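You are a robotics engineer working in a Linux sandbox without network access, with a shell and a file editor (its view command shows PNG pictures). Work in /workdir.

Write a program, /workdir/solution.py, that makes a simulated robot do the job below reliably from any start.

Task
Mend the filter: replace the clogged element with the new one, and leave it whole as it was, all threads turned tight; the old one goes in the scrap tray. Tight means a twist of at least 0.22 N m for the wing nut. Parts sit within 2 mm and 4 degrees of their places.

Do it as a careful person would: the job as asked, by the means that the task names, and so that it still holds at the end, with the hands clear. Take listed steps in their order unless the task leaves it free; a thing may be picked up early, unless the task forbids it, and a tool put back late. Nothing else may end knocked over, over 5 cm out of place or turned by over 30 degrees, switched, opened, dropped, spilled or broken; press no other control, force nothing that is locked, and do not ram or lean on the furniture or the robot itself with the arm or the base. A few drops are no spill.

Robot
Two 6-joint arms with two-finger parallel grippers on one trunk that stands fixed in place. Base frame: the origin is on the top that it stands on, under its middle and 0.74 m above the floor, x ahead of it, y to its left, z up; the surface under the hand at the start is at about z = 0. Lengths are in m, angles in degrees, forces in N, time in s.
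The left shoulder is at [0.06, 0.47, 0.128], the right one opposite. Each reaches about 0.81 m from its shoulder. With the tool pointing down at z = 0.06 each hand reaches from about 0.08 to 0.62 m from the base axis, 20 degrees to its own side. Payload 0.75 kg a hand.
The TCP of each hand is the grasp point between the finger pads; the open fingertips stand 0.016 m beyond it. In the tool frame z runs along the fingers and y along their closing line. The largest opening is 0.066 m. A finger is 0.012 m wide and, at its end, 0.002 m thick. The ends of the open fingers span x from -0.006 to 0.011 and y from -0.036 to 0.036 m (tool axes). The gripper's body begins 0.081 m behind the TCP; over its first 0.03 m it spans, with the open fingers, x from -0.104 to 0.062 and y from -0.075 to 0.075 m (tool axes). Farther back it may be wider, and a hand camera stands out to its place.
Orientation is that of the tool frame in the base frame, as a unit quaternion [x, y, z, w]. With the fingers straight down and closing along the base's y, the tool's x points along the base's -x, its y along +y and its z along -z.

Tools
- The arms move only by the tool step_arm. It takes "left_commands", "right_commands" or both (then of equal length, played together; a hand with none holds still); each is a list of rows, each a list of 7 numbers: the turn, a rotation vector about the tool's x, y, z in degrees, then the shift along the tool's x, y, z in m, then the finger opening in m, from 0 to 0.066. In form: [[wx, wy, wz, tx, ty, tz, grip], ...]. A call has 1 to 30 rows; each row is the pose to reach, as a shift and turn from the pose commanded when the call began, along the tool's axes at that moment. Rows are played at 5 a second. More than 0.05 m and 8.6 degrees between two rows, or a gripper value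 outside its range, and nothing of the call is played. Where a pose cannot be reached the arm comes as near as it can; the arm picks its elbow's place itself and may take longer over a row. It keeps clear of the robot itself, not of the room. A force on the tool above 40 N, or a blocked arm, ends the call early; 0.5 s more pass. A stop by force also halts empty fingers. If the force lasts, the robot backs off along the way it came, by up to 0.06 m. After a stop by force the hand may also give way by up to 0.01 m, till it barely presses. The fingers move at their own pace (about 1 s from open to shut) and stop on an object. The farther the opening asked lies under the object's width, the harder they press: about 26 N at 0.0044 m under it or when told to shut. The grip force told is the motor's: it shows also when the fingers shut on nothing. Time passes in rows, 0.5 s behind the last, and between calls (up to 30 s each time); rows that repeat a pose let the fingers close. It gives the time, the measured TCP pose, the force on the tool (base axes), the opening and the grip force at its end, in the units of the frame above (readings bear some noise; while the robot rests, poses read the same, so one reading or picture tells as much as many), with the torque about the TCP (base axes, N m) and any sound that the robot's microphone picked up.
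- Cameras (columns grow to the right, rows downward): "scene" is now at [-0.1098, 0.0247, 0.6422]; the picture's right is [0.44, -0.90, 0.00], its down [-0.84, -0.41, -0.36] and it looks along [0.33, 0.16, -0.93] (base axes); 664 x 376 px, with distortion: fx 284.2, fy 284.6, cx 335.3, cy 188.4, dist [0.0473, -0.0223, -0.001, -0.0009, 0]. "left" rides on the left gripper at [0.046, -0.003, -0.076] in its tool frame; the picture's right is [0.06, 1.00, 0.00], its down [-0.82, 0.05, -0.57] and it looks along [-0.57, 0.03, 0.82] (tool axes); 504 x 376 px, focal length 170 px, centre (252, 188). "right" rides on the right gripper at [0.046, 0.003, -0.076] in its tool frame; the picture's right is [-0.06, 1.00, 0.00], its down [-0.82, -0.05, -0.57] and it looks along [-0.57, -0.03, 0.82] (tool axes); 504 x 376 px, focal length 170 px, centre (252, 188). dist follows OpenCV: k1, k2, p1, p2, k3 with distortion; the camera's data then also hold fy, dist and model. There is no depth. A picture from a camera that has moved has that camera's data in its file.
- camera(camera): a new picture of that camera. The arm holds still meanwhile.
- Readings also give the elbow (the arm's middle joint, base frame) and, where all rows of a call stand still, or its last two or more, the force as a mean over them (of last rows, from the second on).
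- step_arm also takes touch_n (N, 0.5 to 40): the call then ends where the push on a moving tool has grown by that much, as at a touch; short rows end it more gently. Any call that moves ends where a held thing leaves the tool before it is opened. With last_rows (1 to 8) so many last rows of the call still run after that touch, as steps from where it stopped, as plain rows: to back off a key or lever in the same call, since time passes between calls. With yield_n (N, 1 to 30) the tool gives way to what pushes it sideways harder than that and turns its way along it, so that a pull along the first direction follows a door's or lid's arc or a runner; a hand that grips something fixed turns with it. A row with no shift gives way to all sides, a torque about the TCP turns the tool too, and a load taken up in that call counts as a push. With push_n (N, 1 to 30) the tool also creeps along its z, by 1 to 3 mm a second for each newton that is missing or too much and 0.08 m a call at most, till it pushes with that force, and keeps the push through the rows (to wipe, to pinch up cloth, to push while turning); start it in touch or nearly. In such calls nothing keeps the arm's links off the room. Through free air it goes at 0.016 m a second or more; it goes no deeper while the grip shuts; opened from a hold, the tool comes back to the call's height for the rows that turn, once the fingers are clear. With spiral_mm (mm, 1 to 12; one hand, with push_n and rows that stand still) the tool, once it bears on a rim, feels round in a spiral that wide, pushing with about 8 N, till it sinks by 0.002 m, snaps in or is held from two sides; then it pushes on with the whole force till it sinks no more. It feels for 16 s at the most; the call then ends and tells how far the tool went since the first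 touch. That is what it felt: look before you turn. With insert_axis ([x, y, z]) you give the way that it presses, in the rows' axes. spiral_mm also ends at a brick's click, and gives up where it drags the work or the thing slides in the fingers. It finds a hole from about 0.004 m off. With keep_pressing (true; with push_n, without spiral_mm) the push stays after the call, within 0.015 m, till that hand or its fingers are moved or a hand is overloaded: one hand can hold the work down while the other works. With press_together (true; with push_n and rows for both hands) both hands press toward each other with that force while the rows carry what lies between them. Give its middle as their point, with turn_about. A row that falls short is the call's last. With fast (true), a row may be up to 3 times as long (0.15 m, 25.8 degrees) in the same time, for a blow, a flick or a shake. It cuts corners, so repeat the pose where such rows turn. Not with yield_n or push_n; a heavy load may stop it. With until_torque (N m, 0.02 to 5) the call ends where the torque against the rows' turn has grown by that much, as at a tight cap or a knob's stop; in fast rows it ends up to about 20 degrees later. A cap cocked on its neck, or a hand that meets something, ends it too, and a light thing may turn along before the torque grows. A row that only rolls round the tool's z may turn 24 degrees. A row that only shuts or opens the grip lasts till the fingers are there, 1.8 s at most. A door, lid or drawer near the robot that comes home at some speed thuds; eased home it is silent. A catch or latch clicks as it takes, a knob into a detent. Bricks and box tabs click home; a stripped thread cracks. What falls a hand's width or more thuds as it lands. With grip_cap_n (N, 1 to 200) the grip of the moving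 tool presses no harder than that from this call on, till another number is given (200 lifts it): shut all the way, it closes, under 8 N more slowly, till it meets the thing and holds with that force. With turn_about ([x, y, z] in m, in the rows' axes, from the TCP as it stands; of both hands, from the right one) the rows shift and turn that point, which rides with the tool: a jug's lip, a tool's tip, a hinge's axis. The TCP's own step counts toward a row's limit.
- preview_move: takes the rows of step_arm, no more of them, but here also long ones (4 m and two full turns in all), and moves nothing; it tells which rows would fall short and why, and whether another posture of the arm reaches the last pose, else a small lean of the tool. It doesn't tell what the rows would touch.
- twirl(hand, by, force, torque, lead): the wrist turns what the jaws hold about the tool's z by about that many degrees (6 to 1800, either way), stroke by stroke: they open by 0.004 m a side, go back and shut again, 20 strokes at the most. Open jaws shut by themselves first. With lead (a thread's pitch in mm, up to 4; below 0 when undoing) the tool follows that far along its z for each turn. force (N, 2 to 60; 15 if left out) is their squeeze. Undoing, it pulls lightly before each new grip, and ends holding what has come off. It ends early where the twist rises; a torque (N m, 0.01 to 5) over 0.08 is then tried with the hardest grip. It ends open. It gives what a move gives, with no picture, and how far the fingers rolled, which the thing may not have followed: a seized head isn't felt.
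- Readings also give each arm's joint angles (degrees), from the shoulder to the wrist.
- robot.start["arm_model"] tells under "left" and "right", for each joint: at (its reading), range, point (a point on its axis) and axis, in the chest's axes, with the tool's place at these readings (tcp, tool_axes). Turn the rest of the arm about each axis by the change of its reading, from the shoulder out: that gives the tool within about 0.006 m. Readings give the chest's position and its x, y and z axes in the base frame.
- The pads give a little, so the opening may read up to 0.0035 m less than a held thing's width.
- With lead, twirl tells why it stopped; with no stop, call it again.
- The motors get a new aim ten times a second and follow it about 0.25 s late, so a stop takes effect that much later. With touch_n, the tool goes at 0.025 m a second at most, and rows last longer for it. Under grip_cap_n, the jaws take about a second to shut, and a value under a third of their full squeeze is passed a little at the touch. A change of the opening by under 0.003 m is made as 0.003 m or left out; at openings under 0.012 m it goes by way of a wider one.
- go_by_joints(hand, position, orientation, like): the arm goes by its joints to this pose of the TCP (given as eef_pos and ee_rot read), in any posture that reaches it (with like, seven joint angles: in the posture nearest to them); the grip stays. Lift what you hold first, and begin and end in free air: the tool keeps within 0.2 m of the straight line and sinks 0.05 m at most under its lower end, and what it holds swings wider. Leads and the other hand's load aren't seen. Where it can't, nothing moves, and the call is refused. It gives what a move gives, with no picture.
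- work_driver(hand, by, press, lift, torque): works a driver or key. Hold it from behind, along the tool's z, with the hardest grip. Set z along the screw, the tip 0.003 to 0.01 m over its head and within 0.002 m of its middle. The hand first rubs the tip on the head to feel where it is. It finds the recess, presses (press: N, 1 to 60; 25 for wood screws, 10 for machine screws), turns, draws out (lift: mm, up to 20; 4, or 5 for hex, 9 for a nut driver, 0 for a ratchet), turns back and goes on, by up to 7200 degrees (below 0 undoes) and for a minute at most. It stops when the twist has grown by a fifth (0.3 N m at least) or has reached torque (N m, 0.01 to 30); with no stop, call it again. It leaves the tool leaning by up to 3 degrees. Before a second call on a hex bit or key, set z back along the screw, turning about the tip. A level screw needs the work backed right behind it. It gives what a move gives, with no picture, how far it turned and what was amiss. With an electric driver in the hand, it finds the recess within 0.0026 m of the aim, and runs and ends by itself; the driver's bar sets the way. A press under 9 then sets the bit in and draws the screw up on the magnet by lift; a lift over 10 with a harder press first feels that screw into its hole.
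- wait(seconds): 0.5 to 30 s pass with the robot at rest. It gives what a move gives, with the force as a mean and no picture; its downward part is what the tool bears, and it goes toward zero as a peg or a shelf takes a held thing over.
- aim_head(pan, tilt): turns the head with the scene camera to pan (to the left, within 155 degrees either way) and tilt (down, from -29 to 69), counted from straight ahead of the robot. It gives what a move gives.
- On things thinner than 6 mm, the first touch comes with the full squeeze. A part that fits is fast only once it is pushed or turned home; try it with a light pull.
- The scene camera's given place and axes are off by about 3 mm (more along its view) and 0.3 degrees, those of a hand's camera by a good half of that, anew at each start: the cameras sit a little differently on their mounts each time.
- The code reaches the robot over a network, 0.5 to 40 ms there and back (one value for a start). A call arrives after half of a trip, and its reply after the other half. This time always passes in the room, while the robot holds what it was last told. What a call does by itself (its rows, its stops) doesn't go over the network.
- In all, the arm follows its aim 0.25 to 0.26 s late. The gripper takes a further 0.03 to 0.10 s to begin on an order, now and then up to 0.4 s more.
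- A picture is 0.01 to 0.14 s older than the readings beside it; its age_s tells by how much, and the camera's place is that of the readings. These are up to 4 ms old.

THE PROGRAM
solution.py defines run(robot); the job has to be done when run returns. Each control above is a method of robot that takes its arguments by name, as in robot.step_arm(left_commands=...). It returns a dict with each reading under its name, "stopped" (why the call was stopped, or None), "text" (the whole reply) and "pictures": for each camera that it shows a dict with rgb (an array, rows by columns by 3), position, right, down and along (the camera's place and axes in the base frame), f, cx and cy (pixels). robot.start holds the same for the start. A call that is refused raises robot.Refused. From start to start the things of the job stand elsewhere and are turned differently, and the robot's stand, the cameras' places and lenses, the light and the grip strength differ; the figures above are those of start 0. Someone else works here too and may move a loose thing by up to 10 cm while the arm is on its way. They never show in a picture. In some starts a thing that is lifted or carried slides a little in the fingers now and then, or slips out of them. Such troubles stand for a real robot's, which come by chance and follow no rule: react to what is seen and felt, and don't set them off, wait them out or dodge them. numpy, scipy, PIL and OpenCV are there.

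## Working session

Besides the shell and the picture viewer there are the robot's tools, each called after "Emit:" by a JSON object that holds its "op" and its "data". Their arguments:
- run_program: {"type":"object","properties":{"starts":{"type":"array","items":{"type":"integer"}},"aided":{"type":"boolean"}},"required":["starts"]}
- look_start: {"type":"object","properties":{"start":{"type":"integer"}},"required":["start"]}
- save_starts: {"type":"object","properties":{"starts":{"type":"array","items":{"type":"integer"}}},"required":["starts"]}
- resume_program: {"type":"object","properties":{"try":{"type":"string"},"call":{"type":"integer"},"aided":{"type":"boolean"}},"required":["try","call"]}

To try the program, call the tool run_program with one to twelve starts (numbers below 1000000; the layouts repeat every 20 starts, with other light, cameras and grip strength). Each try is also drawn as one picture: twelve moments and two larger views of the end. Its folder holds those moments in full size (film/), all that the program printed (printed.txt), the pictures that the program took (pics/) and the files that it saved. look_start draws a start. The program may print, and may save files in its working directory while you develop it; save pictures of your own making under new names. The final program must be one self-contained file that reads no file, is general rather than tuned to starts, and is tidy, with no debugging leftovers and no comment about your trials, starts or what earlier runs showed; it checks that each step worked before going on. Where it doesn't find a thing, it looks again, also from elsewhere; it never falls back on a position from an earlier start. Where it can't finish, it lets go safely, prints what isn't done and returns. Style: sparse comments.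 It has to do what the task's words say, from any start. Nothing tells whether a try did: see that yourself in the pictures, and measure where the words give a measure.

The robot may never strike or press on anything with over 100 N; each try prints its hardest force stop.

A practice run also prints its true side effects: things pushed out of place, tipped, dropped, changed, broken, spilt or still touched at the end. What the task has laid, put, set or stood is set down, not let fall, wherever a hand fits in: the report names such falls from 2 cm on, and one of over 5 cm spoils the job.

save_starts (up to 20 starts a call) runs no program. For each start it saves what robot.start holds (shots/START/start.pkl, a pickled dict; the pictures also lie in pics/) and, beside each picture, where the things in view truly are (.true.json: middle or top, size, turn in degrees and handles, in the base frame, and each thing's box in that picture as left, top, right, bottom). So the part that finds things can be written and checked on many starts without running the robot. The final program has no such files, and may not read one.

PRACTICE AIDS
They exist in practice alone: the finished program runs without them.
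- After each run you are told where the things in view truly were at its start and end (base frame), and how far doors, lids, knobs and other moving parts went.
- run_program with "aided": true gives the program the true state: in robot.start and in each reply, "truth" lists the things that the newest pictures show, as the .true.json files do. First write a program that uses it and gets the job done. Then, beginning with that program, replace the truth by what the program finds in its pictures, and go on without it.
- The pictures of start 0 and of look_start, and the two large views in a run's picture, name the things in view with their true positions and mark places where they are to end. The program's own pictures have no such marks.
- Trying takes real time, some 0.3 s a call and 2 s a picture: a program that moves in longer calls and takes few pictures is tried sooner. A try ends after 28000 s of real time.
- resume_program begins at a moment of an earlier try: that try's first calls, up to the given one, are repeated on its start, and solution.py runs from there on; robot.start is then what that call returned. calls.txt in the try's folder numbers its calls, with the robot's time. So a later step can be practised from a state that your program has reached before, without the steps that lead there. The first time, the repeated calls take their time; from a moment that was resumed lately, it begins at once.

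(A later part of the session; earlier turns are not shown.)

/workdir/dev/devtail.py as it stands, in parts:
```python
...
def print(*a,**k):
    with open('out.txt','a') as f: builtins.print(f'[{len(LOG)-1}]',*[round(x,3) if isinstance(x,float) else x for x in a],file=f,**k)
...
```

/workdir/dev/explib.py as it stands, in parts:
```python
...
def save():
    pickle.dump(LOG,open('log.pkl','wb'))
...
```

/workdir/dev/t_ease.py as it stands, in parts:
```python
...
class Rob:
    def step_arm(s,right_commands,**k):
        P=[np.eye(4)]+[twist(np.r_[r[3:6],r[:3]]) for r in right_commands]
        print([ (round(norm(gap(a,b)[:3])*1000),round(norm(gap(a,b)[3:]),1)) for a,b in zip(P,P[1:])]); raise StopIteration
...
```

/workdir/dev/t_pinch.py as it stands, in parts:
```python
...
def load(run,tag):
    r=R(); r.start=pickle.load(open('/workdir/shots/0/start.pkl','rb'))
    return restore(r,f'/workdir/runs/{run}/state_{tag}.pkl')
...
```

```bash
cd /workdir && cat > dev/t_hazard.py <<'EOF'
import glob,pickle,os,sys,numpy as np,collections
from scipy.spatial.transform import Rotation as R
from multiprocessing import Pool
def one(p):
    try: L=pickle.load(open(p,'rb'))
    except Exception: return []
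    out=[]
    for side in ('right','left'):
        ep=None; prev=None
        for i,(n,o) in enumerate(L):
            if side+'_gripper_width' not in o: continue
            w=o[side+'_gripper_width']; f=o[side+'_finger_force']; pos=np.array(o[side+'_eef_pos'])
            rows=o.get('args',{}).get(side+'_commands')
            if ep is None:
                if f>10 and w>0.005: ep=dict(run=p[5:-8],i=i,w=w,z=pos[2],t0=o['clock'],zmax=pos[2],move=0,f=f,tilt=np.degrees(np.arccos(-R.from_quat(o[side+'_ee_rot']).as_matrix()[2,2])),ws=[w])
            else:
                opened=rows is not None and rows[-1][6]>0.003
                if rows is not None and not opened: ep['move']+=len(rows)*0.2
                ep['zmax']=max(ep['zmax'],pos[2]); 
                if not opened: ep['ws'].append(w)
                lost=not opened and (w<ep['w']-0.005 or 'left the tool' in (o.get('stopped') or ''))
                if lost or opened:
                    ep['lost']=lost; ep['end']=i; ep['zend']=pos[2]; ep['why']=o.get('stopped')
                    if lost or ep['zmax']>ep['z']+0.03: out.append(ep)
                    ep=None
    return out
if __name__=='__main__':
    files=[p for p in sorted(glob.glob('runs/0*/log.pkl')) if int(p[5:8])>=20]
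    with Pool(4) as P: eps=sum(P.map(one,files),[])
    pickle.dump(eps,open('/tmp/eps.pkl','wb'))
    print(len(files),len(eps))
EOF
time python3 dev/t_hazard.py; python3 - <<'EOF'
import pickle,collections
eps=pickle.load(open('/tmp/eps.pkl','rb'))
def kind(e):
    w,z=e['w'],e['z']
    if w<0.022: return 'nut hub'
    if w>0.05: return 'cover'
    if w<0.0365: return 'collar'
    if z<0.025: return 'wingtips/lying el'
    return 'element'
slip={e['run'] for e in eps if e['lost']}
for sel,name in ((lambda e:True,'all'),(lambda e:e['run'] in slip,'runs with a loss')):
    c=collections.defaultdict(lambda:[0,0,0])
    for e in eps:
        if sel(e): k=c[kind(e)]; k[0]+=1; k[1]+=e['lost']; k[2]+=e['move']
    print(name,{k:(v[0],v[1],round(v[2])) for k,v in c.items()})
for e in eps:
    if kind(e)=='wingtips/lying el': print(e['run'],e['i'],e['end'],e['w'],round(e['z'],3),round(e['tilt']),'LOST' if e['lost'] else '',round(e['move'],1),e['ws'])
EOF
```

```text
137 928
all {'cover': (217, 9, 2216), 'nut hub': (230, 17, 2460), 'wingtips/lying el': (20, 4, 242), 'element': (252, 1, 2700), 'collar': (209, 14, 1897)}
runs with a loss {'nut hub': (73, 17, 699), 'cover': (65, 9, 601), 'collar': (62, 14, 501), 'element': (62, 1, 694), 'wingtips/lying el': (15, 4, 188)}
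020_start13 56 63 0.0405 0.02 11  9.4 [0.0405, 0.0405, 0.0405, 0.0405, 0.0405]
020_start13 148 155 0.0409 0.02 50  9.4 [0.0409, 0.0409, 0.0409, 0.0409, 0.0409]
022_start13 222 230 0.0409 0.02 30  13.4 [0.0409, 0.0409, 0.0409, 0.0409, 0.0409, 0.0409]
023_start112 261 268 0.0407 0.02 10 LOST 8.4 [0.0407, 0.0407, 0.0407, 0.0407, 0.0403, 0.0196]
023_start112 313 324 0.0411 0.019 20  13.8 [0.0411, 0.0411, 0.0411, 0.0411, 0.0411, 0.0411, 0.0407, 0.0411, 0.0411]
023_start112 387 395 0.0407 0.02 52  13.0 [0.0407, 0.0407, 0.0407, 0.0407, 0.0407, 0.0407]
026_start207 243 250 0.041 0.018 2  8.2 [0.041, 0.041, 0.041, 0.041, 0.041]
026_start207 263 277 0.0413 0.021 21  19.0 [0.0413, 0.0413, 0.0413, 0.0413, 0.0413, 0.0413, 0.0413, 0.0413, 0.0413, 0.0413]
026_start207 287 293 0.0402 0.021 20 LOST 10.6 [0.0402, 0.0402, 0.0402, 0.0402, 0.0312]
027_start209 117 125 0.0408 0.021 21  12.4 [0.0408, 0.0408, 0.0408, 0.0408, 0.0408, 0.0408]
027_start209 136 143 0.0406 0.023 51  9.4 [0.0406, 0.0406, 0.0406, 0.0406, 0.0406]
046_start802 221 228 0.0408 0.017 1  9.2 [0.0408, 0.0408, 0.0408, 0.0408, 0.0408]
059_start1201 419 432 0.0411 0.023 30  14.8 [0.0411, 0.0411, 0.0411, 0.0411, 0.0411, 0.0411, 0.0411, 0.0411, 0.0411]
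059_start1201 460 468 0.0407 0.02 39  12.2 [0.0407, 0.0407, 0.0407, 0.0407, 0.0407, 0.0407]
059_start1201 348 352 0.0411 0.017 9 LOST 10.8 [0.0411, 0.0411, 0.0409, 0.0]
060_start1201 82 89 0.0409 0.023 31  9.0 [0.0409, 0.0409, 0.0409, 0.0407, 0.0407]
060_start1201 113 121 0.0409 0.024 31  12.8 [0.0409, 0.0409, 0.0409, 0.0409, 0.0409, 0.0409]
060_start1201 132 140 0.04 0.017 39  13.6 [0.04, 0.04, 0.04, 0.04, 0.04, 0.0396]
060_start1201 63 70 0.0407 0.02 20  8.8 [0.0407, 0.0407, 0.0407, 0.0407, 0.0407]
067_start1313 147 165 0.04 0.022 20 LOST 23.8 [0.04, 0.04, 0.0399, 0.0399, 0.0399, 0.0399, 0.0399, 0.0399, 0.0399, 0.0399, 0.0399, 0.0399, 0.0399, 0.0038]
real	0m6.010s
user	0m2.802s
sys	0m4.797s
```

```bash
cd /workdir && cmp solution.py final_070.py && echo same
```

```text
same
```

Emit:
{"op": "run_program", "data": {"starts": [1412,1413,1414,1415,1416,1417,1418,1419,1521,1522,1527,1533]}}

```text
start 1412: the program ran to its end; ended at 514 s after 299 calls; force stops 0; side effects: none; picture: runs/076_start1412/film.png
truly, at the start (base frame, m): new element middle [0.14, -0.243, 0.028], turned 174.0 degrees; filter cover middle [0.26, -0.22, 0.067], turned -90.0 degrees; wing nut middle [0.26, -0.22, 0.116], turned -90.0 degrees; scrap tray top [0.39, 0.008, 0.004], turned -82.0 degrees; probe leaflet middle [0.519, 0.44, 0.133], turned -90.0 degrees; swing arm middle [0.323, 0.347, 0.08], turned to 80.0 degrees (shut 0.0, open 80.0); filter leaflet middle [0.441, -0.345, 0.133], turned -92.0 degrees; probe slide middle [0.309, 0.332, 0.079], slid to 0.0 (shut 0.0, open 0.042); copper test workpiece middle [0.26, 0.63, 0.008], turned -90.0 degrees; gauging probe middle [0.17, 0.27, 0.066], turned -90.0 degrees
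truly, at the end (base frame, m): filter cover middle [0.26, -0.219, 0.067], turned -91.0 degrees; wing nut middle [0.26, -0.22, 0.116], turned -75.0 degrees; clogged element middle [0.393, 0.014, 0.032], turned -78.0 degrees; scrap tray top [0.39, 0.008, 0.004], turned -82.0 degrees; swing arm middle [0.323, 0.347, 0.08], turned to 80.0 degrees (shut 0.0, open 80.0); probe slide middle [0.309, 0.332, 0.079], slid to 0.0 (shut 0.0, open 0.042); filter leaflet middle [0.441, -0.345, 0.133], turned -92.0 degrees; gauging probe middle [0.17, 0.27, 0.066], turned -90.0 degrees; probe leaflet middle [0.519, 0.44, 0.133], turned -90.0 degrees; copper test workpiece middle [0.26, 0.63, 0.008], turned -90.0 degrees
truly, parts that move: swing arm turns from 0 (shut) to 80 (open) degrees: 80 at the start, 80 to 80 on the way, 80 at the end; probe slide slides from 0 (shut) to 42 (open) mm: 0 at the start, 0 to 0 on the way, 0 at the end
The filter is mended and the clogged element is in the scrap tray.

start 1413: the program ran to its end; ended at 543 s after 322 calls; force stops 0; side effects: none; picture: runs/076_start1413/film.png
truly, at the start (base frame, m): new element middle [0.235, 0.067, 0.028], turned 117.0 degrees; filter cover middle [0.31, -0.07, 0.067], turned -90.0 degrees; wing nut middle [0.31, -0.07, 0.116], turned -90.0 degrees; scrap tray top [0.249, 0.207, 0.004], turned -104.0 degrees; scrap tray middle [0.249, 0.207, 0.015], turned -104.0 degrees; filter leaflet middle [0.517, -0.103, 0.133], turned -81.0 degrees; gauging probe middle [0.22, 0.42, 0.066], turned -90.0 degrees; probe slide middle [0.359, 0.482, 0.079], slid to 0.0 (shut 0.0, open 0.042); swing arm middle [0.373, 0.497, 0.08], turned to 80.0 degrees (shut 0.0, open 80.0)
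truly, at the end (base frame, m): new element middle [0.31, -0.069, 0.062], turned 72.0 degrees; filter cover middle [0.309, -0.07, 0.067], turned -91.0 degrees; wing nut middle [0.31, -0.07, 0.116], turned -73.0 degrees; clogged element middle [0.249, 0.208, 0.032], turned -122.0 degrees; scrap tray top [0.249, 0.207, 0.004], turned -104.0 degrees; gauging probe middle [0.22, 0.42, 0.066], turned -90.0 degrees; probe slide middle [0.359, 0.482, 0.079], slid to 0.0 (shut 0.0, open 0.042); swing arm middle [0.373, 0.497, 0.08], turned to 80.0 degrees (shut 0.0, open 80.0); probe leaflet middle [0.569, 0.59, 0.133], turned -90.0 degrees; scrap tray middle [0.249, 0.207, 0.015], turned -104.0 degrees; copper test workpiece middle [0.31, 0.78, 0.008], turned -90.0 degrees
truly, parts that move: probe slide slides from 0 (shut) to 42 (open) mm: 0 at the start, 0 to 0 on the way, 0 at the end; swing arm turns from 0 (shut) to 80 (open) degrees: 80 at the start, 80 to 80 on the way, 80 at the end
The filter is mended and the clogged element is in the scrap tray.

start 1414: the program ran to its end; ended at 520 s after 311 calls; force stops 0; side effects: none; picture: runs/076_start1414/film.png
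truly, at the start (base frame, m): new element middle [0.178, -0.023, 0.028], turned 67.0 degrees; filter cover middle [0.31, -0.12, 0.067], turned -90.0 degrees; wing nut middle [0.31, -0.12, 0.116], turned -90.0 degrees; scrap tray top [0.43, 0.111, 0.004], turned -106.0 degrees; scrap tray middle [0.43, 0.111, 0.015], turned -106.0 degrees; filter leaflet middle [0.554, -0.216, 0.133], turned -94.0 degrees; gauging probe middle [0.22, 0.37, 0.066], turned -90.0 degrees; probe slide middle [0.359, 0.432, 0.079], slid to 0.0 (shut 0.0, open 0.042); swing arm middle [0.373, 0.447, 0.08], turned to 80.0 degrees (shut 0.0, open 80.0)
truly, at the end (base frame, m): new element middle [0.311, -0.12, 0.062], turned 66.0 degrees; filter cover middle [0.31, -0.119, 0.067], turned -91.0 degrees; wing nut middle [0.31, -0.12, 0.116], turned -73.0 degrees; clogged element middle [0.432, 0.119, 0.032], turned -62.0 degrees; scrap tray top [0.43, 0.111, 0.004], turned -106.0 degrees; probe slide middle [0.359, 0.432, 0.079], slid to 0.0 (shut 0.0, open 0.042); swing arm middle [0.373, 0.447, 0.08], turned to 80.0 degrees (shut 0.0, open 80.0); gauging probe middle [0.22, 0.37, 0.066], turned -90.0 degrees; probe leaflet middle [0.569, 0.54, 0.133], turned -90.0 degrees; copper test workpiece middle [0.31, 0.73, 0.008], turned -90.0 degrees; filter leaflet middle [0.554, -0.216, 0.133], turned -94.0 degrees
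truly, parts that move: probe slide slides from 0 (shut) to 42 (open) mm: 0 at the start, 0 to 0 on the way, 0 at the end; swing arm turns from 0 (shut) to 80 (open) degrees: 80 at the start, 80 to 80 on the way, 80 at the end
The filter is mended and the clogged element is in the scrap tray.

start 1415: the program ran to its end; ended at 509 s after 305 calls; force stops 0; side effects: none; picture: runs/076_start1415/film.png
truly, at the start (base frame, m): new element middle [0.337, -0.008, 0.028], turned 123.0 degrees; filter cover middle [0.36, -0.12, 0.067], turned -90.0 degrees; wing nut middle [0.36, -0.12, 0.116], turned -90.0 degrees; scrap tray top [0.252, 0.154, 0.004], turned -86.0 degrees; scrap tray middle [0.252, 0.154, 0.015], turned -86.0 degrees; gauging probe middle [0.27, 0.37, 0.066], turned -90.0 degrees; filter leaflet middle [0.608, -0.124, 0.133], turned -86.0 degrees; probe slide middle [0.409, 0.432, 0.079], slid to 0.0 (shut 0.0, open 0.042); swing arm middle [0.423, 0.447, 0.08], turned to 80.0 degrees (shut 0.0, open 80.0)
truly, at the end (base frame, m): new element middle [0.36, -0.12, 0.062], turned 123.0 degrees; filter cover middle [0.361, -0.12, 0.067], turned -90.0 degrees; wing nut middle [0.36, -0.12, 0.116], turned -74.0 degrees; clogged element middle [0.252, 0.156, 0.032], turned -63.0 degrees; scrap tray top [0.252, 0.154, 0.004], turned -86.0 degrees; gauging probe middle [0.27, 0.37, 0.066], turned -90.0 degrees; probe slide middle [0.409, 0.432, 0.079], slid to 0.0 (shut 0.0, open 0.042); swing arm middle [0.423, 0.447, 0.08], turned to 80.0 degrees (shut 0.0, open 80.0); copper test workpiece middle [0.36, 0.73, 0.008], turned -90.0 degrees; probe leaflet middle [0.619, 0.54, 0.133], turned -90.0 degrees; scrap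 tray middle [0.252, 0.154, 0.015], turned -86.0 degrees
truly, parts that move: probe slide slides from 0 (shut) to 42 (open) mm: 0 at the start, 0 to 0 on the way, 0 at the end; swing arm turns from 0 (shut) to 80 (open) degrees: 80 at the start, 80 to 80 on the way, 80 at the end
The filter is mended and the clogged element is in the scrap tray.

start 1416: the program ran to its end; ended at 513 s after 306 calls; force stops 0; side effects: none; picture: runs/076_start1416/film.png
truly, at the start (base frame, m): new element middle [0.169, -0.055, 0.028], turned -115.0 degrees; filter cover middle [0.31, -0.12, 0.067], turned -90.0 degrees; wing nut middle [0.31, -0.12, 0.116], turned -90.0 degrees; scrap tray top [0.299, 0.187, 0.004], turned -75.0 degrees; scrap tray middle [0.299, 0.187, 0.015], turned -75.0 degrees; filter leaflet middle [0.539, -0.113, 0.133], turned -85.0 degrees; gauging probe middle [0.22, 0.37, 0.066], turned -90.0 degrees; probe slide middle [0.359, 0.432, 0.079], slid to 0.0 (shut 0.0, open 0.042)
truly, at the end (base frame, m): new element middle [0.31, -0.12, 0.062], turned -115.0 degrees; filter cover middle [0.31, -0.12, 0.067], turned -90.0 degrees; wing nut middle [0.31, -0.12, 0.116], turned -76.0 degrees; clogged element middle [0.3, 0.191, 0.032], turned -45.0 degrees; scrap tray top [0.299, 0.187, 0.004], turned -75.0 degrees; probe slide middle [0.359, 0.432, 0.079], slid to 0.0 (shut 0.0, open 0.042); swing arm middle [0.373, 0.447, 0.08], turned to 80.0 degrees (shut 0.0, open 80.0); gauging probe middle [0.22, 0.37, 0.066], turned -90.0 degrees; probe leaflet middle [0.569, 0.54, 0.133], turned -90.0 degrees; copper test workpiece middle [0.31, 0.73, 0.008], turned -90.0 degrees; scrap tray middle [0.299, 0.187,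 0.015], turned -75.0 degrees
truly, parts that move: probe slide slides from 0 (shut) to 42 (open) mm: 0 at the start, 0 to 0 on the way, 0 at the end; swing arm turns from 0 (shut) to 80 (open) degrees: 80 at the start, 80 to 80 on the way, 80 at the end
The filter is mended and the clogged element is in the scrap tray.

start 1417: the program ran to its end; ended at 513 s after 306 calls; force stops 0; side effects: none; picture: runs/076_start1417/film.png
truly, at the start (base frame, m): new element middle [0.33, -0.227, 0.028], turned -105.0 degrees; filter cover middle [0.31, -0.12, 0.067], turned -90.0 degrees; wing nut middle [0.31, -0.12, 0.116], turned -90.0 degrees; scrap tray top [0.307, 0.106, 0.004], turned -121.0 degrees; probe slide middle [0.359, 0.432, 0.079], slid to 0.0 (shut 0.0, open 0.042); swing arm middle [0.373, 0.447, 0.08], turned to 80.0 degrees (shut 0.0, open 80.0); gauging probe middle [0.22, 0.37, 0.066], turned -90.0 degrees; filter leaflet middle [0.532, -0.225, 0.133], turned -95.0 degrees; probe leaflet middle [0.569, 0.54, 0.133], turned -90.0 degrees; copper test workpiece middle [0.31, 0.73, 0.008], turned -90.0 degrees
truly, at the end (base frame, m): filter cover middle [0.31, -0.12, 0.067], turned -93.0 degrees; wing nut middle [0.31, -0.12, 0.116], turned -74.0 degrees; clogged element middle [0.308, 0.111, 0.032], turned -89.0 degrees; scrap tray top [0.307, 0.106, 0.004], turned -121.0 degrees; probe slide middle [0.359, 0.432, 0.079], slid to 0.0 (shut 0.0, open 0.042); swing arm middle [0.373, 0.447, 0.08], turned to 80.0 degrees (shut 0.0, open 80.0); gauging probe middle [0.22, 0.37, 0.066], turned -90.0 degrees; probe leaflet middle [0.569, 0.54, 0.133], turned -90.0 degrees; copper test workpiece middle [0.31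, 0.73, 0.008], turned -90.0 degrees; filter leaflet middle [0.532, -0.225, 0.133], turned -95.0 degrees
truly, parts that move: probe slide slides from 0 (shut) to 42 (open) mm: 0 at the start, 0 to 0 on the way, 0 at the end; swing arm turns from 0 (shut) to 80 (open) degrees: 80 at the start, 80 to 80 on the way, 80 at the end
The filter is mended and the clogged element is in the scrap tray.

start 1418: the program ran to its end; ended at 536 s after 309 calls; force stops 0; side effects: none; picture: runs/076_start1418/film.png
truly, at the start (base frame, m): new element middle [0.369, -0.005, 0.028], turned 35.0 degrees; filter cover middle [0.36, -0.12, 0.067], turned -90.0 degrees; wing nut middle [0.36, -0.12, 0.116], turned -90.0 degrees; scrap tray top [0.248, 0.133, 0.004], turned -62.0 degrees; scrap tray middle [0.248, 0.133, 0.015], turned -62.0 degrees; filter leaflet middle [0.59, -0.21, 0.133], turned -88.0 degrees; gauging probe middle [0.27, 0.37, 0.066], turned -90.0 degrees; probe slide middle [0.409, 0.432, 0.079], slid to 0.0 (shut 0.0, open 0.042)
truly, at the end (base frame, m): new element middle [0.36, -0.12, 0.062], turned 35.0 degrees; filter cover middle [0.36, -0.12, 0.067], turned -90.0 degrees; wing nut middle [0.36, -0.12, 0.116], turned -81.0 degrees; clogged element middle [0.247, 0.135, 0.032], turned -46.0 degrees; scrap tray top [0.248, 0.133, 0.004], turned -62.0 degrees; gauging probe middle [0.27, 0.37, 0.066], turned -90.0 degrees; probe slide middle [0.409, 0.432, 0.079], slid to 0.0 (shut 0.0, open 0.042); swing arm middle [0.423, 0.447, 0.08], turned to 80.0 degrees (shut 0.0, open 80.0); copper test workpiece middle [0.36, 0.73, 0.008], turned -90.0 degrees; probe leaflet middle [0.619, 0.54, 0.133], turned -90.0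 degrees; scrap tray middle [0.248, 0.133, 0.015], turned -62.0 degrees
truly, parts that move: probe slide slides from 0 (shut) to 42 (open) mm: 0 at the start, 0 to 0 on the way, 0 at the end; swing arm turns from 0 (shut) to 80 (open) degrees: 80 at the start, 80 to 80 on the way, 80 at the end
The filter is mended and the clogged element is in the scrap tray.

start 1419: the program ran to its end; ended at 520 s after 301 calls; force stops 0; side effects: none; picture: runs/076_start1419/film.png
truly, at the start (base frame, m): new element middle [0.124, -0.135, 0.028], turned 96.0 degrees; filter cover middle [0.26, -0.17, 0.067], turned -90.0 degrees; wing nut middle [0.26, -0.17, 0.116], turned -90.0 degrees; scrap tray top [0.249, 0.108, 0.004], turned -82.0 degrees; swing arm middle [0.323, 0.397, 0.08], turned to 80.0 degrees (shut 0.0, open 80.0); probe slide middle [0.309, 0.382, 0.079], slid to 0.0 (shut 0.0, open 0.042); gauging probe middle [0.17, 0.32, 0.066], turned -90.0 degrees; probe leaflet middle [0.519, 0.49, 0.133], turned -90.0 degrees; filter leaflet middle [0.482, -0.176, 0.133], turned -79.0 degrees; copper test workpiece middle [0.26, 0.68, 0.008], turned -90.0 degrees
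truly, at the end (base frame, m): filter cover middle [0.26, -0.17, 0.067], turned -90.0 degrees; wing nut middle [0.26, -0.17, 0.116], turned -77.0 degrees; clogged element middle [0.248, 0.109, 0.032], turned -74.0 degrees; scrap tray top [0.249, 0.108, 0.004], turned -82.0 degrees; swing arm middle [0.323, 0.397, 0.08], turned to 80.0 degrees (shut 0.0, open 80.0); probe slide middle [0.309, 0.382, 0.079], slid to 0.0 (shut 0.0, open 0.042); gauging probe middle [0.17, 0.32, 0.066], turned -90.0 degrees; probe leaflet middle [0.519, 0.49, 0.133], turned -90.0 degrees; copper test workpiece middle [0.26, 0.68, 0.008], turned -90.0 degrees; filter leaflet middle [0.482, -0.176, 0.133], turned -79.0 degrees
truly, parts that move: swing arm turns from 0 (shut) to 80 (open) degrees: 80 at the start, 80 to 80 on the way, 80 at the end; probe slide slides from 0 (shut) to 42 (open) mm: 0 at the start, 0 to 0 on the way, 0 at the end
The filter is mended and the clogged element is in the scrap tray.

start 1521: the program ran to its end; ended at 521 s after 306 calls; force stops 0; side effects: none; picture: runs/076_start1521/film.png
truly, at the start (base frame, m): new element middle [0.196, -0.11, 0.028], turned 138.0 degrees; filter cover middle [0.36, -0.12, 0.067], turned -90.0 degrees; wing nut middle [0.36, -0.12, 0.116], turned -90.0 degrees; scrap tray top [0.363, 0.004, 0.004], turned 82.0 degrees; scrap tray middle [0.363, 0.004, 0.015], turned 82.0 degrees; gauging probe middle [0.27, 0.37, 0.066], turned -90.0 degrees; filter leaflet middle [0.588, -0.115, 0.133], turned -100.0 degrees; probe slide middle [0.409, 0.432, 0.079], slid to 0.0 (shut 0.0, open 0.042)
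truly, at the end (base frame, m): new element middle [0.36, -0.12, 0.062], turned 138.0 degrees; filter cover middle [0.36, -0.119, 0.067], turned -90.0 degrees; wing nut middle [0.36, -0.12, 0.116], turned -73.0 degrees; clogged element middle [0.366, 0.006, 0.032], turned -90.0 degrees; scrap tray top [0.363, 0.004, 0.004], turned 82.0 degrees; gauging probe middle [0.27, 0.37, 0.066], turned -90.0 degrees; probe slide middle [0.409, 0.432, 0.079], slid to 0.0 (shut 0.0, open 0.042); swing arm middle [0.423, 0.447, 0.08], turned to 80.0 degrees (shut 0.0, open 80.0); copper test workpiece middle [0.36, 0.73, 0.008], turned -90.0 degrees; probe leaflet middle [0.619, 0.54, 0.133], turned -90.0 degrees
truly, parts that move: probe slide slides from 0 (shut) to 42 (open) mm: 0 at the start, 0 to 0 on the way, 0 at the end; swing arm turns from 0 (shut) to 80 (open) degrees: 80 at the start, 80 to 80 on the way, 80 at the end
The filter is mended and the clogged element is in the scrap tray.

start 1522: the program ran to its end; ended at 501 s after 293 calls; force stops 0; side effects: none; picture: runs/076_start1522/film.png
truly, at the start (base frame, m): new element middle [0.099, -0.188, 0.028], turned 12.0 degrees; filter cover middle [0.26, -0.22, 0.067], turned -90.0 degrees; wing nut middle [0.26, -0.22, 0.116], turned -90.0 degrees; scrap tray top [0.155, 0.072, 0.004], turned -112.0 degrees; swing arm middle [0.323, 0.347, 0.08], turned to 80.0 degrees (shut 0.0, open 80.0); probe slide middle [0.309, 0.332, 0.079], slid to 0.0 (shut 0.0, open 0.042); probe leaflet middle [0.519, 0.44, 0.133], turned -90.0 degrees; gauging probe middle [0.17, 0.27, 0.066], turned -90.0 degrees; copper test workpiece middle [0.26, 0.63, 0.008], turned -90.0 degrees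; filter leaflet middle [0.454, -0.111, 0.133], turned -92.0 degrees
truly, at the end (base frame, m): filter cover middle [0.261, -0.22, 0.067], turned -91.0 degrees; wing nut middle [0.26, -0.22, 0.116], turned -74.0 degrees; clogged element middle [0.155, 0.073, 0.032], turned -90.0 degrees; scrap tray top [0.155, 0.072, 0.004], turned -112.0 degrees; swing arm middle [0.323, 0.347, 0.08], turned to 80.0 degrees (shut 0.0, open 80.0); probe slide middle [0.309, 0.332, 0.079], slid to 0.0 (shut 0.0, open 0.042); gauging probe middle [0.17, 0.27, 0.066], turned -90.0 degrees; probe leaflet middle [0.519, 0.44, 0.133], turned -90.0 degrees; copper test workpiece middle [0.26, 0.63, 0.008], turned -90.0 degrees
truly, parts that move: swing arm turns from 0 (shut) to 80 (open) degrees: 80 at the start, 80 to 80 on the way, 80 at the end; probe slide slides from 0 (shut) to 42 (open) mm: 0 at the start, 0 to 0 on the way, 0 at the end
The filter is mended and the clogged element is in the scrap tray.

start 1527: the program ran to its end; ended at 539 s after 329 calls; force stops 0; side effects: none; picture: runs/076_start1527/film.png
truly, at the start (base frame, m): new element middle [0.273, 0.015, 0.028], turned -136.0 degrees; filter cover middle [0.31, -0.17, 0.067], turned -90.0 degrees; wing nut middle [0.31, -0.17, 0.116], turned -90.0 degrees; scrap tray top [0.296, 0.136, 0.004], turned -107.0 degrees; filter leaflet middle [0.506, -0.226, 0.133], turned -80.0 degrees; scrap tray middle [0.296, 0.136, 0.015], turned -107.0 degrees; gauging probe middle [0.22, 0.32, 0.066], turned -90.0 degrees; probe slide middle [0.359, 0.382, 0.079], slid to 0.0 (shut 0.0, open 0.042); swing arm middle [0.373, 0.397, 0.08], turned to 80.0 degrees (shut 0.0, open 80.0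)
truly, at the end (base frame, m): new element middle [0.31, -0.17, 0.062], turned -136.0 degrees; filter cover middle [0.311, -0.17, 0.067], turned -86.0 degrees; wing nut middle [0.31, -0.17, 0.116], turned -78.0 degrees; clogged element middle [0.305, 0.146, 0.032], turned -89.0 degrees; scrap tray top [0.296, 0.136, 0.004], turned -107.0 degrees; swing arm middle [0.373, 0.397, 0.08], turned to 80.0 degrees (shut 0.0, open 80.0); probe slide middle [0.359, 0.382, 0.079], slid to 0.0 (shut 0.0, open 0.042); gauging probe middle [0.22, 0.32, 0.066], turned -90.0 degrees; probe leaflet middle [0.569, 0.49, 0.133], turned -90.0 degrees; copper test workpiece middle [0.31, 0.68, 0.008], turned -90.0 degrees; filter leaflet middle [0.506, -0.226, 0.133], turned -80.0 degrees; scrap tray middle [0.296, 0.136, 0.015], turned -107.0 degrees
truly, parts that move: probe slide slides from 0 (shut) to 42 (open) mm: 0 at the start, 0 to 0 on the way, 0 at the end; swing arm turns from 0 (shut) to 80 (open) degrees: 80 at the start, 80 to 80 on the way, 80 at the end
Trouble: the cover slipped out of the fingers.
The filter is mended and the clogged element is in the scrap tray.

start 1533: the program ran to its end; ended at 555 s after 322 calls; force stops 0; side effects: none; picture: runs/076_start1533/film.png
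truly, at the start (base frame, m): new element middle [0.235, 0.067, 0.028], turned 117.0 degrees; filter cover middle [0.31, -0.07, 0.067], turned -90.0 degrees; wing nut middle [0.31, -0.07, 0.116], turned -90.0 degrees; scrap tray top [0.249, 0.207, 0.004], turned -104.0 degrees; scrap tray middle [0.249, 0.207, 0.015], turned -104.0 degrees; gauging probe middle [0.22, 0.42, 0.066], turned -90.0 degrees; filter leaflet middle [0.517, -0.103, 0.133], turned -81.0 degrees; probe slide middle [0.359, 0.482, 0.079], slid to 0.0 (shut 0.0, open 0.042); swing arm middle [0.373, 0.497, 0.08], turned to 80.0 degrees (shut 0.0, open 80.0)
truly, at the end (base frame, m): new element middle [0.31, -0.07, 0.062], turned 117.0 degrees; filter cover middle [0.31, -0.071, 0.067], turned -89.0 degrees; wing nut middle [0.31, -0.07, 0.116], turned -72.0 degrees; clogged element middle [0.254, 0.209, 0.032], turned -57.0 degrees; scrap tray top [0.249, 0.207, 0.004], turned -104.0 degrees; gauging probe middle [0.22, 0.42, 0.066], turned -90.0 degrees; probe slide middle [0.359, 0.482, 0.079], slid to 0.0 (shut 0.0, open 0.042); swing arm middle [0.373, 0.497, 0.08], turned to 80.0 degrees (shut 0.0, open 80.0); probe leaflet middle [0.569, 0.59, 0.133], turned -90.0 degrees; scrap tray middle [0.249, 0.207, 0.015], turned -104.0 degrees; copper test workpiece middle [0.31, 0.78, 0.008], turned -90.0 degrees
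truly, parts that move: probe slide slides from 0 (shut) to 42 (open) mm: 0 at the start, 0 to 0 on the way, 0 at the end; swing arm turns from 0 (shut) to 80 (open) degrees: 80 at the start, 80 to 80 on the way, 80 at the end
The filter is mended and the clogged element is in the scrap tray.
```

```bash
cd /workdir && ls runs/076_start1533/film; python3 - <<'EOF'
import glob
from PIL import Image, ImageDraw
ds=sorted(glob.glob('runs/070_start*')+glob.glob('runs/076_start*'))
W,H=400,280
im=Image.new('RGB',(4*W,6*H))
for k,d in enumerate(ds):
    p=sorted(glob.glob(d+'/pics/*_scene.png'))[-1]
    a=Image.open(p).convert('RGB').crop((240,90,520,286)).resize((W,H),Image.LANCZOS)
    ImageDraw.Draw(a).text((3,3),d[-4:],fill=(255,255,0))
    im.paste(a,((k%4)*W,(k//4)*H))
im.save('v.png')
EOF
cat dev/e21.py; tail -5 runs/076_start1533/calls.txt; for d in runs/05[3-8]*; do echo $d; done | head -20
```

```text
00_0s.png
01_37s.png
02_72s.png
03_110s.png
04_150s.png
05_202s.png
06_228s.png
07_286s.png
08_365s.png
09_437s.png
10_513s.png
11_555s.png
START=0
def main(robot):
    real=robot.start; robot.start=pickle.load(open(f'/workdir/shots/{START}/start.pkl','rb')); job=Job(robot); robot.start=real
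    R=job.right
    R.read(real); R.grip=0
    print('start',R.torque,R.force,R.angles)
    R.jump(R.angles+R.lag.mean(0))
    a0=R.angles[5]
    for k in range(45):
        R.follow([R.angles+[0,0,0,0,0,d] for d in (1.5,3)],hold=3,free=False)
        o=R.reply; tq=R.torque; lead=R.solve(R.command,R.angles)[0]-R.angles; R.look(); t=truth('wing nut')
        print(round(R.angles[5]-a0,1),'tq',tq,'lead',lead,o['right_ft_force'],o['right_gripper_width'],t['yaw'],truth('cover') and truth('cover').get('yaw'))
        if tq[2]>2.0 or R.angles[5]>170: break
318 548.0 s step_arm
319 548.1 s camera
320 550.4 s step_arm
321 554.8 s step_arm
322 554.8 s camera
runs/053_start1101
runs/053_start1103
runs/053_start1106
runs/053_start1109
runs/053_start1112
runs/053_start1115
runs/053_start1116
runs/053_start1118
runs/053_start1120
runs/053_start1124
runs/053_start1131
runs/053_start1137
runs/055_start1101
runs/056_start1101
runs/057_start605
runs/058_start606
```

View /workdir/v.png

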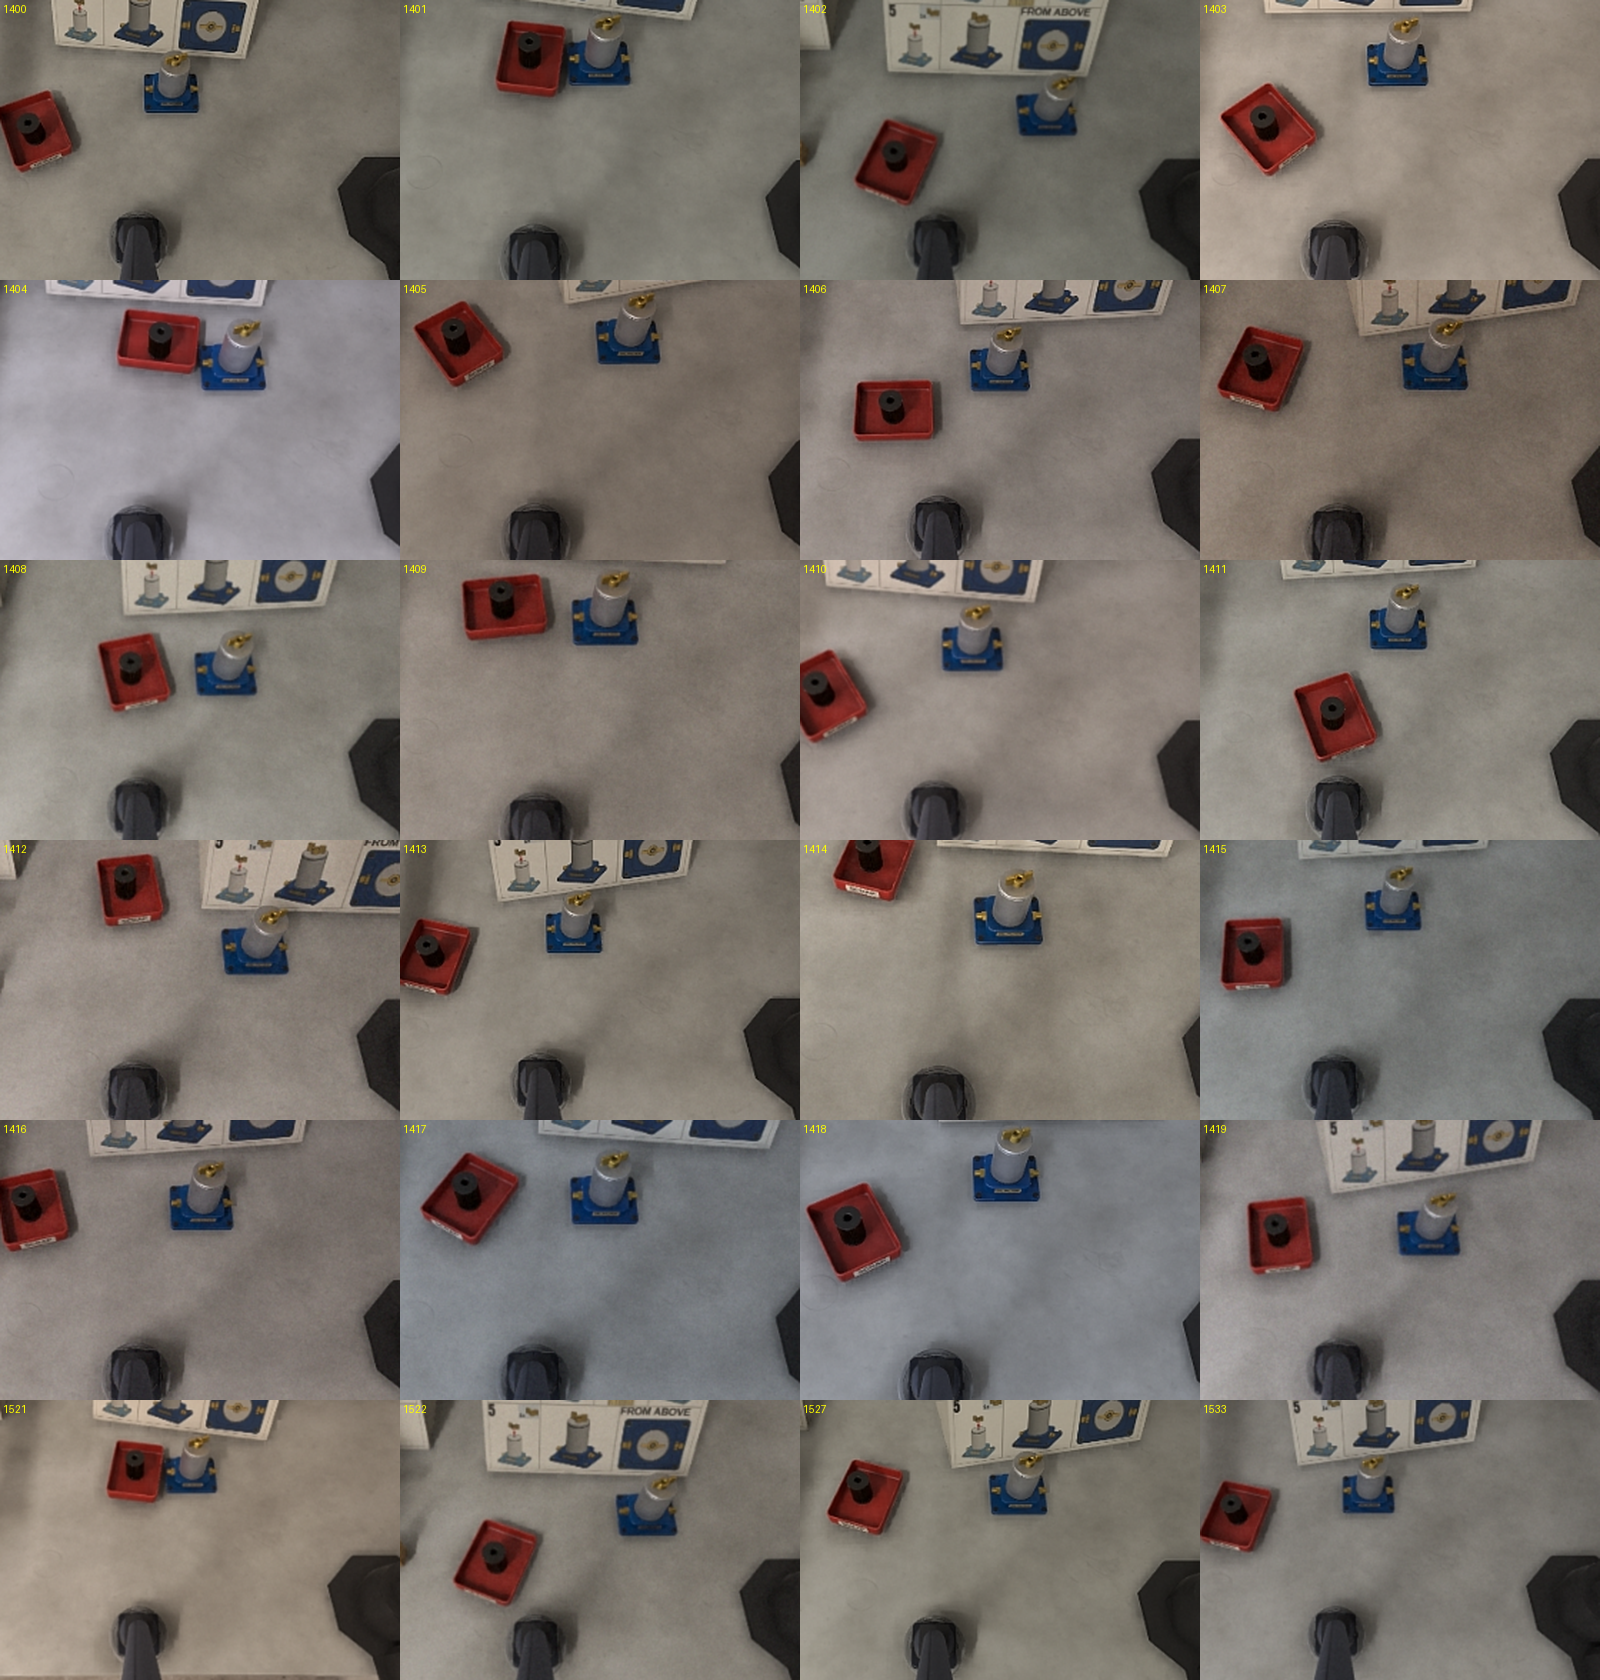

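```bash
cd /workdir && tail -22 runs/076_start1533/calls.txt | tr '\n' '|'; echo; python3 - <<'EOF'
import pickle,numpy as np
L=pickle.load(open('runs/071_start1402/log.pkl','rb'))
for i,(n,o) in list(enumerate(L))[-26:]:
    r=o.get('args',{}).get('right_commands')
    print(i,n,len(r) if r else '',o.get('right_gripper_width'),o.get('right_ft_torque'),o.get('right_joint angles',[0])[-1],(o.get('stopped') or '')[:30])
EOF
```

```text
301 523.1 s step_arm|302 523.9 s go_by_joints|303 525.4 s step_arm|304 526.9 s step_arm|305 528.5 s step_arm|306 530.0 s step_arm|307 531.6 s step_arm|308 533.1 s step_arm|309 534.7 s step_arm|310 536.2 s step_arm|311 537.8 s step_arm|312 539.3 s step_arm|313 540.9 s step_arm|314 542.4 s step_arm|315 544.0 s step_arm|316 545.5 s step_arm|317 546.3 s step_arm|318 548.0 s step_arm|319 548.1 s camera|320 550.4 s step_arm|321 554.8 s step_arm|322 554.8 s camera|
287 step_arm 1 0.0167 [-0.04, -0.08, -0.04] -21.4 
288 step_arm 24 0.0167 [-0.15, -0.03, -0.21] 145.9 stopped in row 23 (right hand)
289 go_by_joints  0.0167 [-0.1, -0.11, 0.04] 145.8 
290 step_arm 1 0.0167 [-0.02, -0.16, 0.0] 145.8 
291 step_arm 1 0.0581 [-0.01, -0.08, -0.05] 145.8 
292 step_arm 10 0.0581 [-0.06, -0.02, -0.04] -33.9 
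293 camera  None None 0 
294 step_arm 3 0.0581 [-0.03, 0.02, -0.11] -66.5 
295 step_arm 3 0.0581 [0.09, -0.05, -0.08] -67.0 
296 step_arm 1 0.0167 [-0.11, 0.06, -0.02] -67.3 
297 step_arm 24 0.0163 [0.03, -0.08, -0.11] -39.4 stopped in row 5 (right hand):
298 go_by_joints  0.0163 [0.0, -0.07, -0.04] -39.6 
299 step_arm 5 0.0163 [-0.02, 0.0, 0.5] -37.5 
300 step_arm 5 0.0163 [0.09, -0.16, 0.52] -35.7 
301 step_arm 5 0.0167 [0.15, -0.04, 0.53] -34.0 
302 step_arm 5 0.0167 [0.12, -0.04, 0.64] -32.4 
303 step_arm 5 0.0167 [0.05, -0.01, 0.62] -30.9 
304 step_arm 5 0.0167 [0.14, 0.13, 0.68] -29.4 
305 step_arm 5 0.0167 [0.16, 0.07, 0.8] -27.9 
306 step_arm 5 0.0167 [-0.18, 0.12, 0.66] -26.0 
307 step_arm 1 0.0167 [0.1, -0.06, 0.37] -26.2 
308 step_arm 1 0.0574 [0.06, -0.12, 0.05] -25.8 
309 camera  None None 0 
310 step_arm 8 0.0574 [0.06, 0.01, -0.03] -25.6 
311 step_arm 16 0.0574 [0.0, -0.05, 0.04] 1.0 
312 camera  None None 0 
```

```bash
cd /workdir && cat > solution.py <<'EOF'
def run(robot):
    r = robot.start
    print("torque", r["right_ft_torque"], "opening", r["right_gripper_width"], "roll", r["right_joint angles"][-1])
    r = robot.step_arm(right_commands=[[0, 0, 0, 0, 0, 0, 0.058]] * 3)
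    print("released", r["right_ft_torque"], r["right_gripper_width"])
EOF
```

```text
(no output)
```

Emit:
{"op": "resume_program", "data": {"try": "076_start1533", "call": 315}}

```text
start 1533: the program ran to its end; ended at 546 s after 1 calls; force stops 0; side effects: none; picture: runs/077_start1533/film.png
truly, at the start (base frame, m): new element middle [0.235, 0.067, 0.028], turned 117.0 degrees; filter cover middle [0.31, -0.07, 0.067], turned -90.0 degrees; wing nut middle [0.31, -0.07, 0.116], turned -90.0 degrees; scrap tray top [0.249, 0.207, 0.004], turned -104.0 degrees; scrap tray middle [0.249, 0.207, 0.015], turned -104.0 degrees; gauging probe middle [0.22, 0.42, 0.066], turned -90.0 degrees; filter leaflet middle [0.517, -0.103, 0.133], turned -81.0 degrees; probe slide middle [0.359, 0.482, 0.079], slid to 0.0 (shut 0.0, open 0.042); swing arm middle [0.373, 0.497, 0.08], turned to 80.0 degrees (shut 0.0, open 80.0)
truly, at the end (base frame, m): new element middle [0.31, -0.07, 0.062], turned 117.0 degrees; filter cover middle [0.31, -0.071, 0.067], turned -89.0 degrees; wing nut middle [0.31, -0.07, 0.116], turned -71.0 degrees; clogged element middle [0.254, 0.209, 0.032], turned -57.0 degrees; scrap tray top [0.249, 0.207, 0.004], turned -104.0 degrees; filter leaflet middle [0.517, -0.103, 0.133], turned -81.0 degrees; gauging probe middle [0.22, 0.42, 0.066], turned -90.0 degrees; probe slide middle [0.359, 0.482, 0.079], slid to 0.0 (shut 0.0, open 0.042); swing arm middle [0.373, 0.497, 0.08], turned to 80.0 degrees (shut 0.0, open 80.0); scrap tray middle [0.249, 0.207, 0.015], turned -104.0 degrees; probe leaflet middle [0.569, 0.59, 0.133], turned -90.0 degrees; copper test workpiece middle [0.31, 0.78, 0.008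], turned -90.0 degrees
truly, parts that move: probe slide slides from 0 (shut) to 42 (open) mm: 0 at the start, 0 to 0 on the way, 0 at the end; swing arm turns from 0 (shut) to 80 (open) degrees: 80 at the start, 80 to 80 on the way, 80 at the end
torque [0.14, 0.07, 0.71] opening 0.0166 roll 156.4
released [-0.03, 0.1, 0.09] 0.0586
```

```bash
cd /workdir && cp final_070.py solution.py && cmp solution.py runs/076_start1533/solution.py && echo "solution.py is the tested final"; python3 -m py_compile solution.py; python3 -m pyflakes solution.py 2>&1 | head; grep -nE "open\(|pickle|truth|DEV|np\.load|imread|imwrite|time\.sleep" solution.py; grep -n "print(" solution.py; grep -nE "^\s*#" solution.py; head -22 solution.py
```

```text
solution.py is the tested final
python3.13: No module named pyflakes
1637:                print("The filter is mended and the clogged element is in the scrap tray.")
1641:            print(f"Trouble: {trouble}.")
1649:        print(f"Trouble: {trouble}.")
1650:    print(f"Not done: {'; '.join(job.undone())}.")
28:# Poses are 4 x 4 matrices; small motions are [x, y, z in m, rotation vector in degrees].
100:# Pictures
176:# Edge models: each row is a point, its outward direction, the direction along the edge and the kind inside it.
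559:# Arms
565:# Least and greatest elbow angle, greatest forearm roll, least wrist pitch and least distance from the trunk's axis.
567:# How far each joint's command must lead it to move it backward and forward, and how much that can vary.
699:                # The robot has shifted the command by itself; this makes it known again, where the arm rests without pressing.
709:        # Where the arm has been held back, the command first returns to it.
851:# The job
889:    # Finding things
933:            # The filter hides the middle of what stands behind it.
1087:    # Choosing grips and places
1233:    # Taking and putting
1443:    # The nut
1539:    # The whole
"""Replaces the filter's clogged element with the new one."""
import copy
import functools
import itertools

import cv2
import numpy as np
from scipy.optimize import least_squares
from scipy.spatial.transform import Rotation as Rot

MM = 0.001
UP = np.array([0.0, 0.0, 1.0])
CUBE = np.array(list(itertools.product((-1.0, 1.0), repeat=3)))


class Trouble(Exception):
    pass


class Stuck(Trouble):
    """A hand has failed at this pose, so the next attempt takes another."""
```

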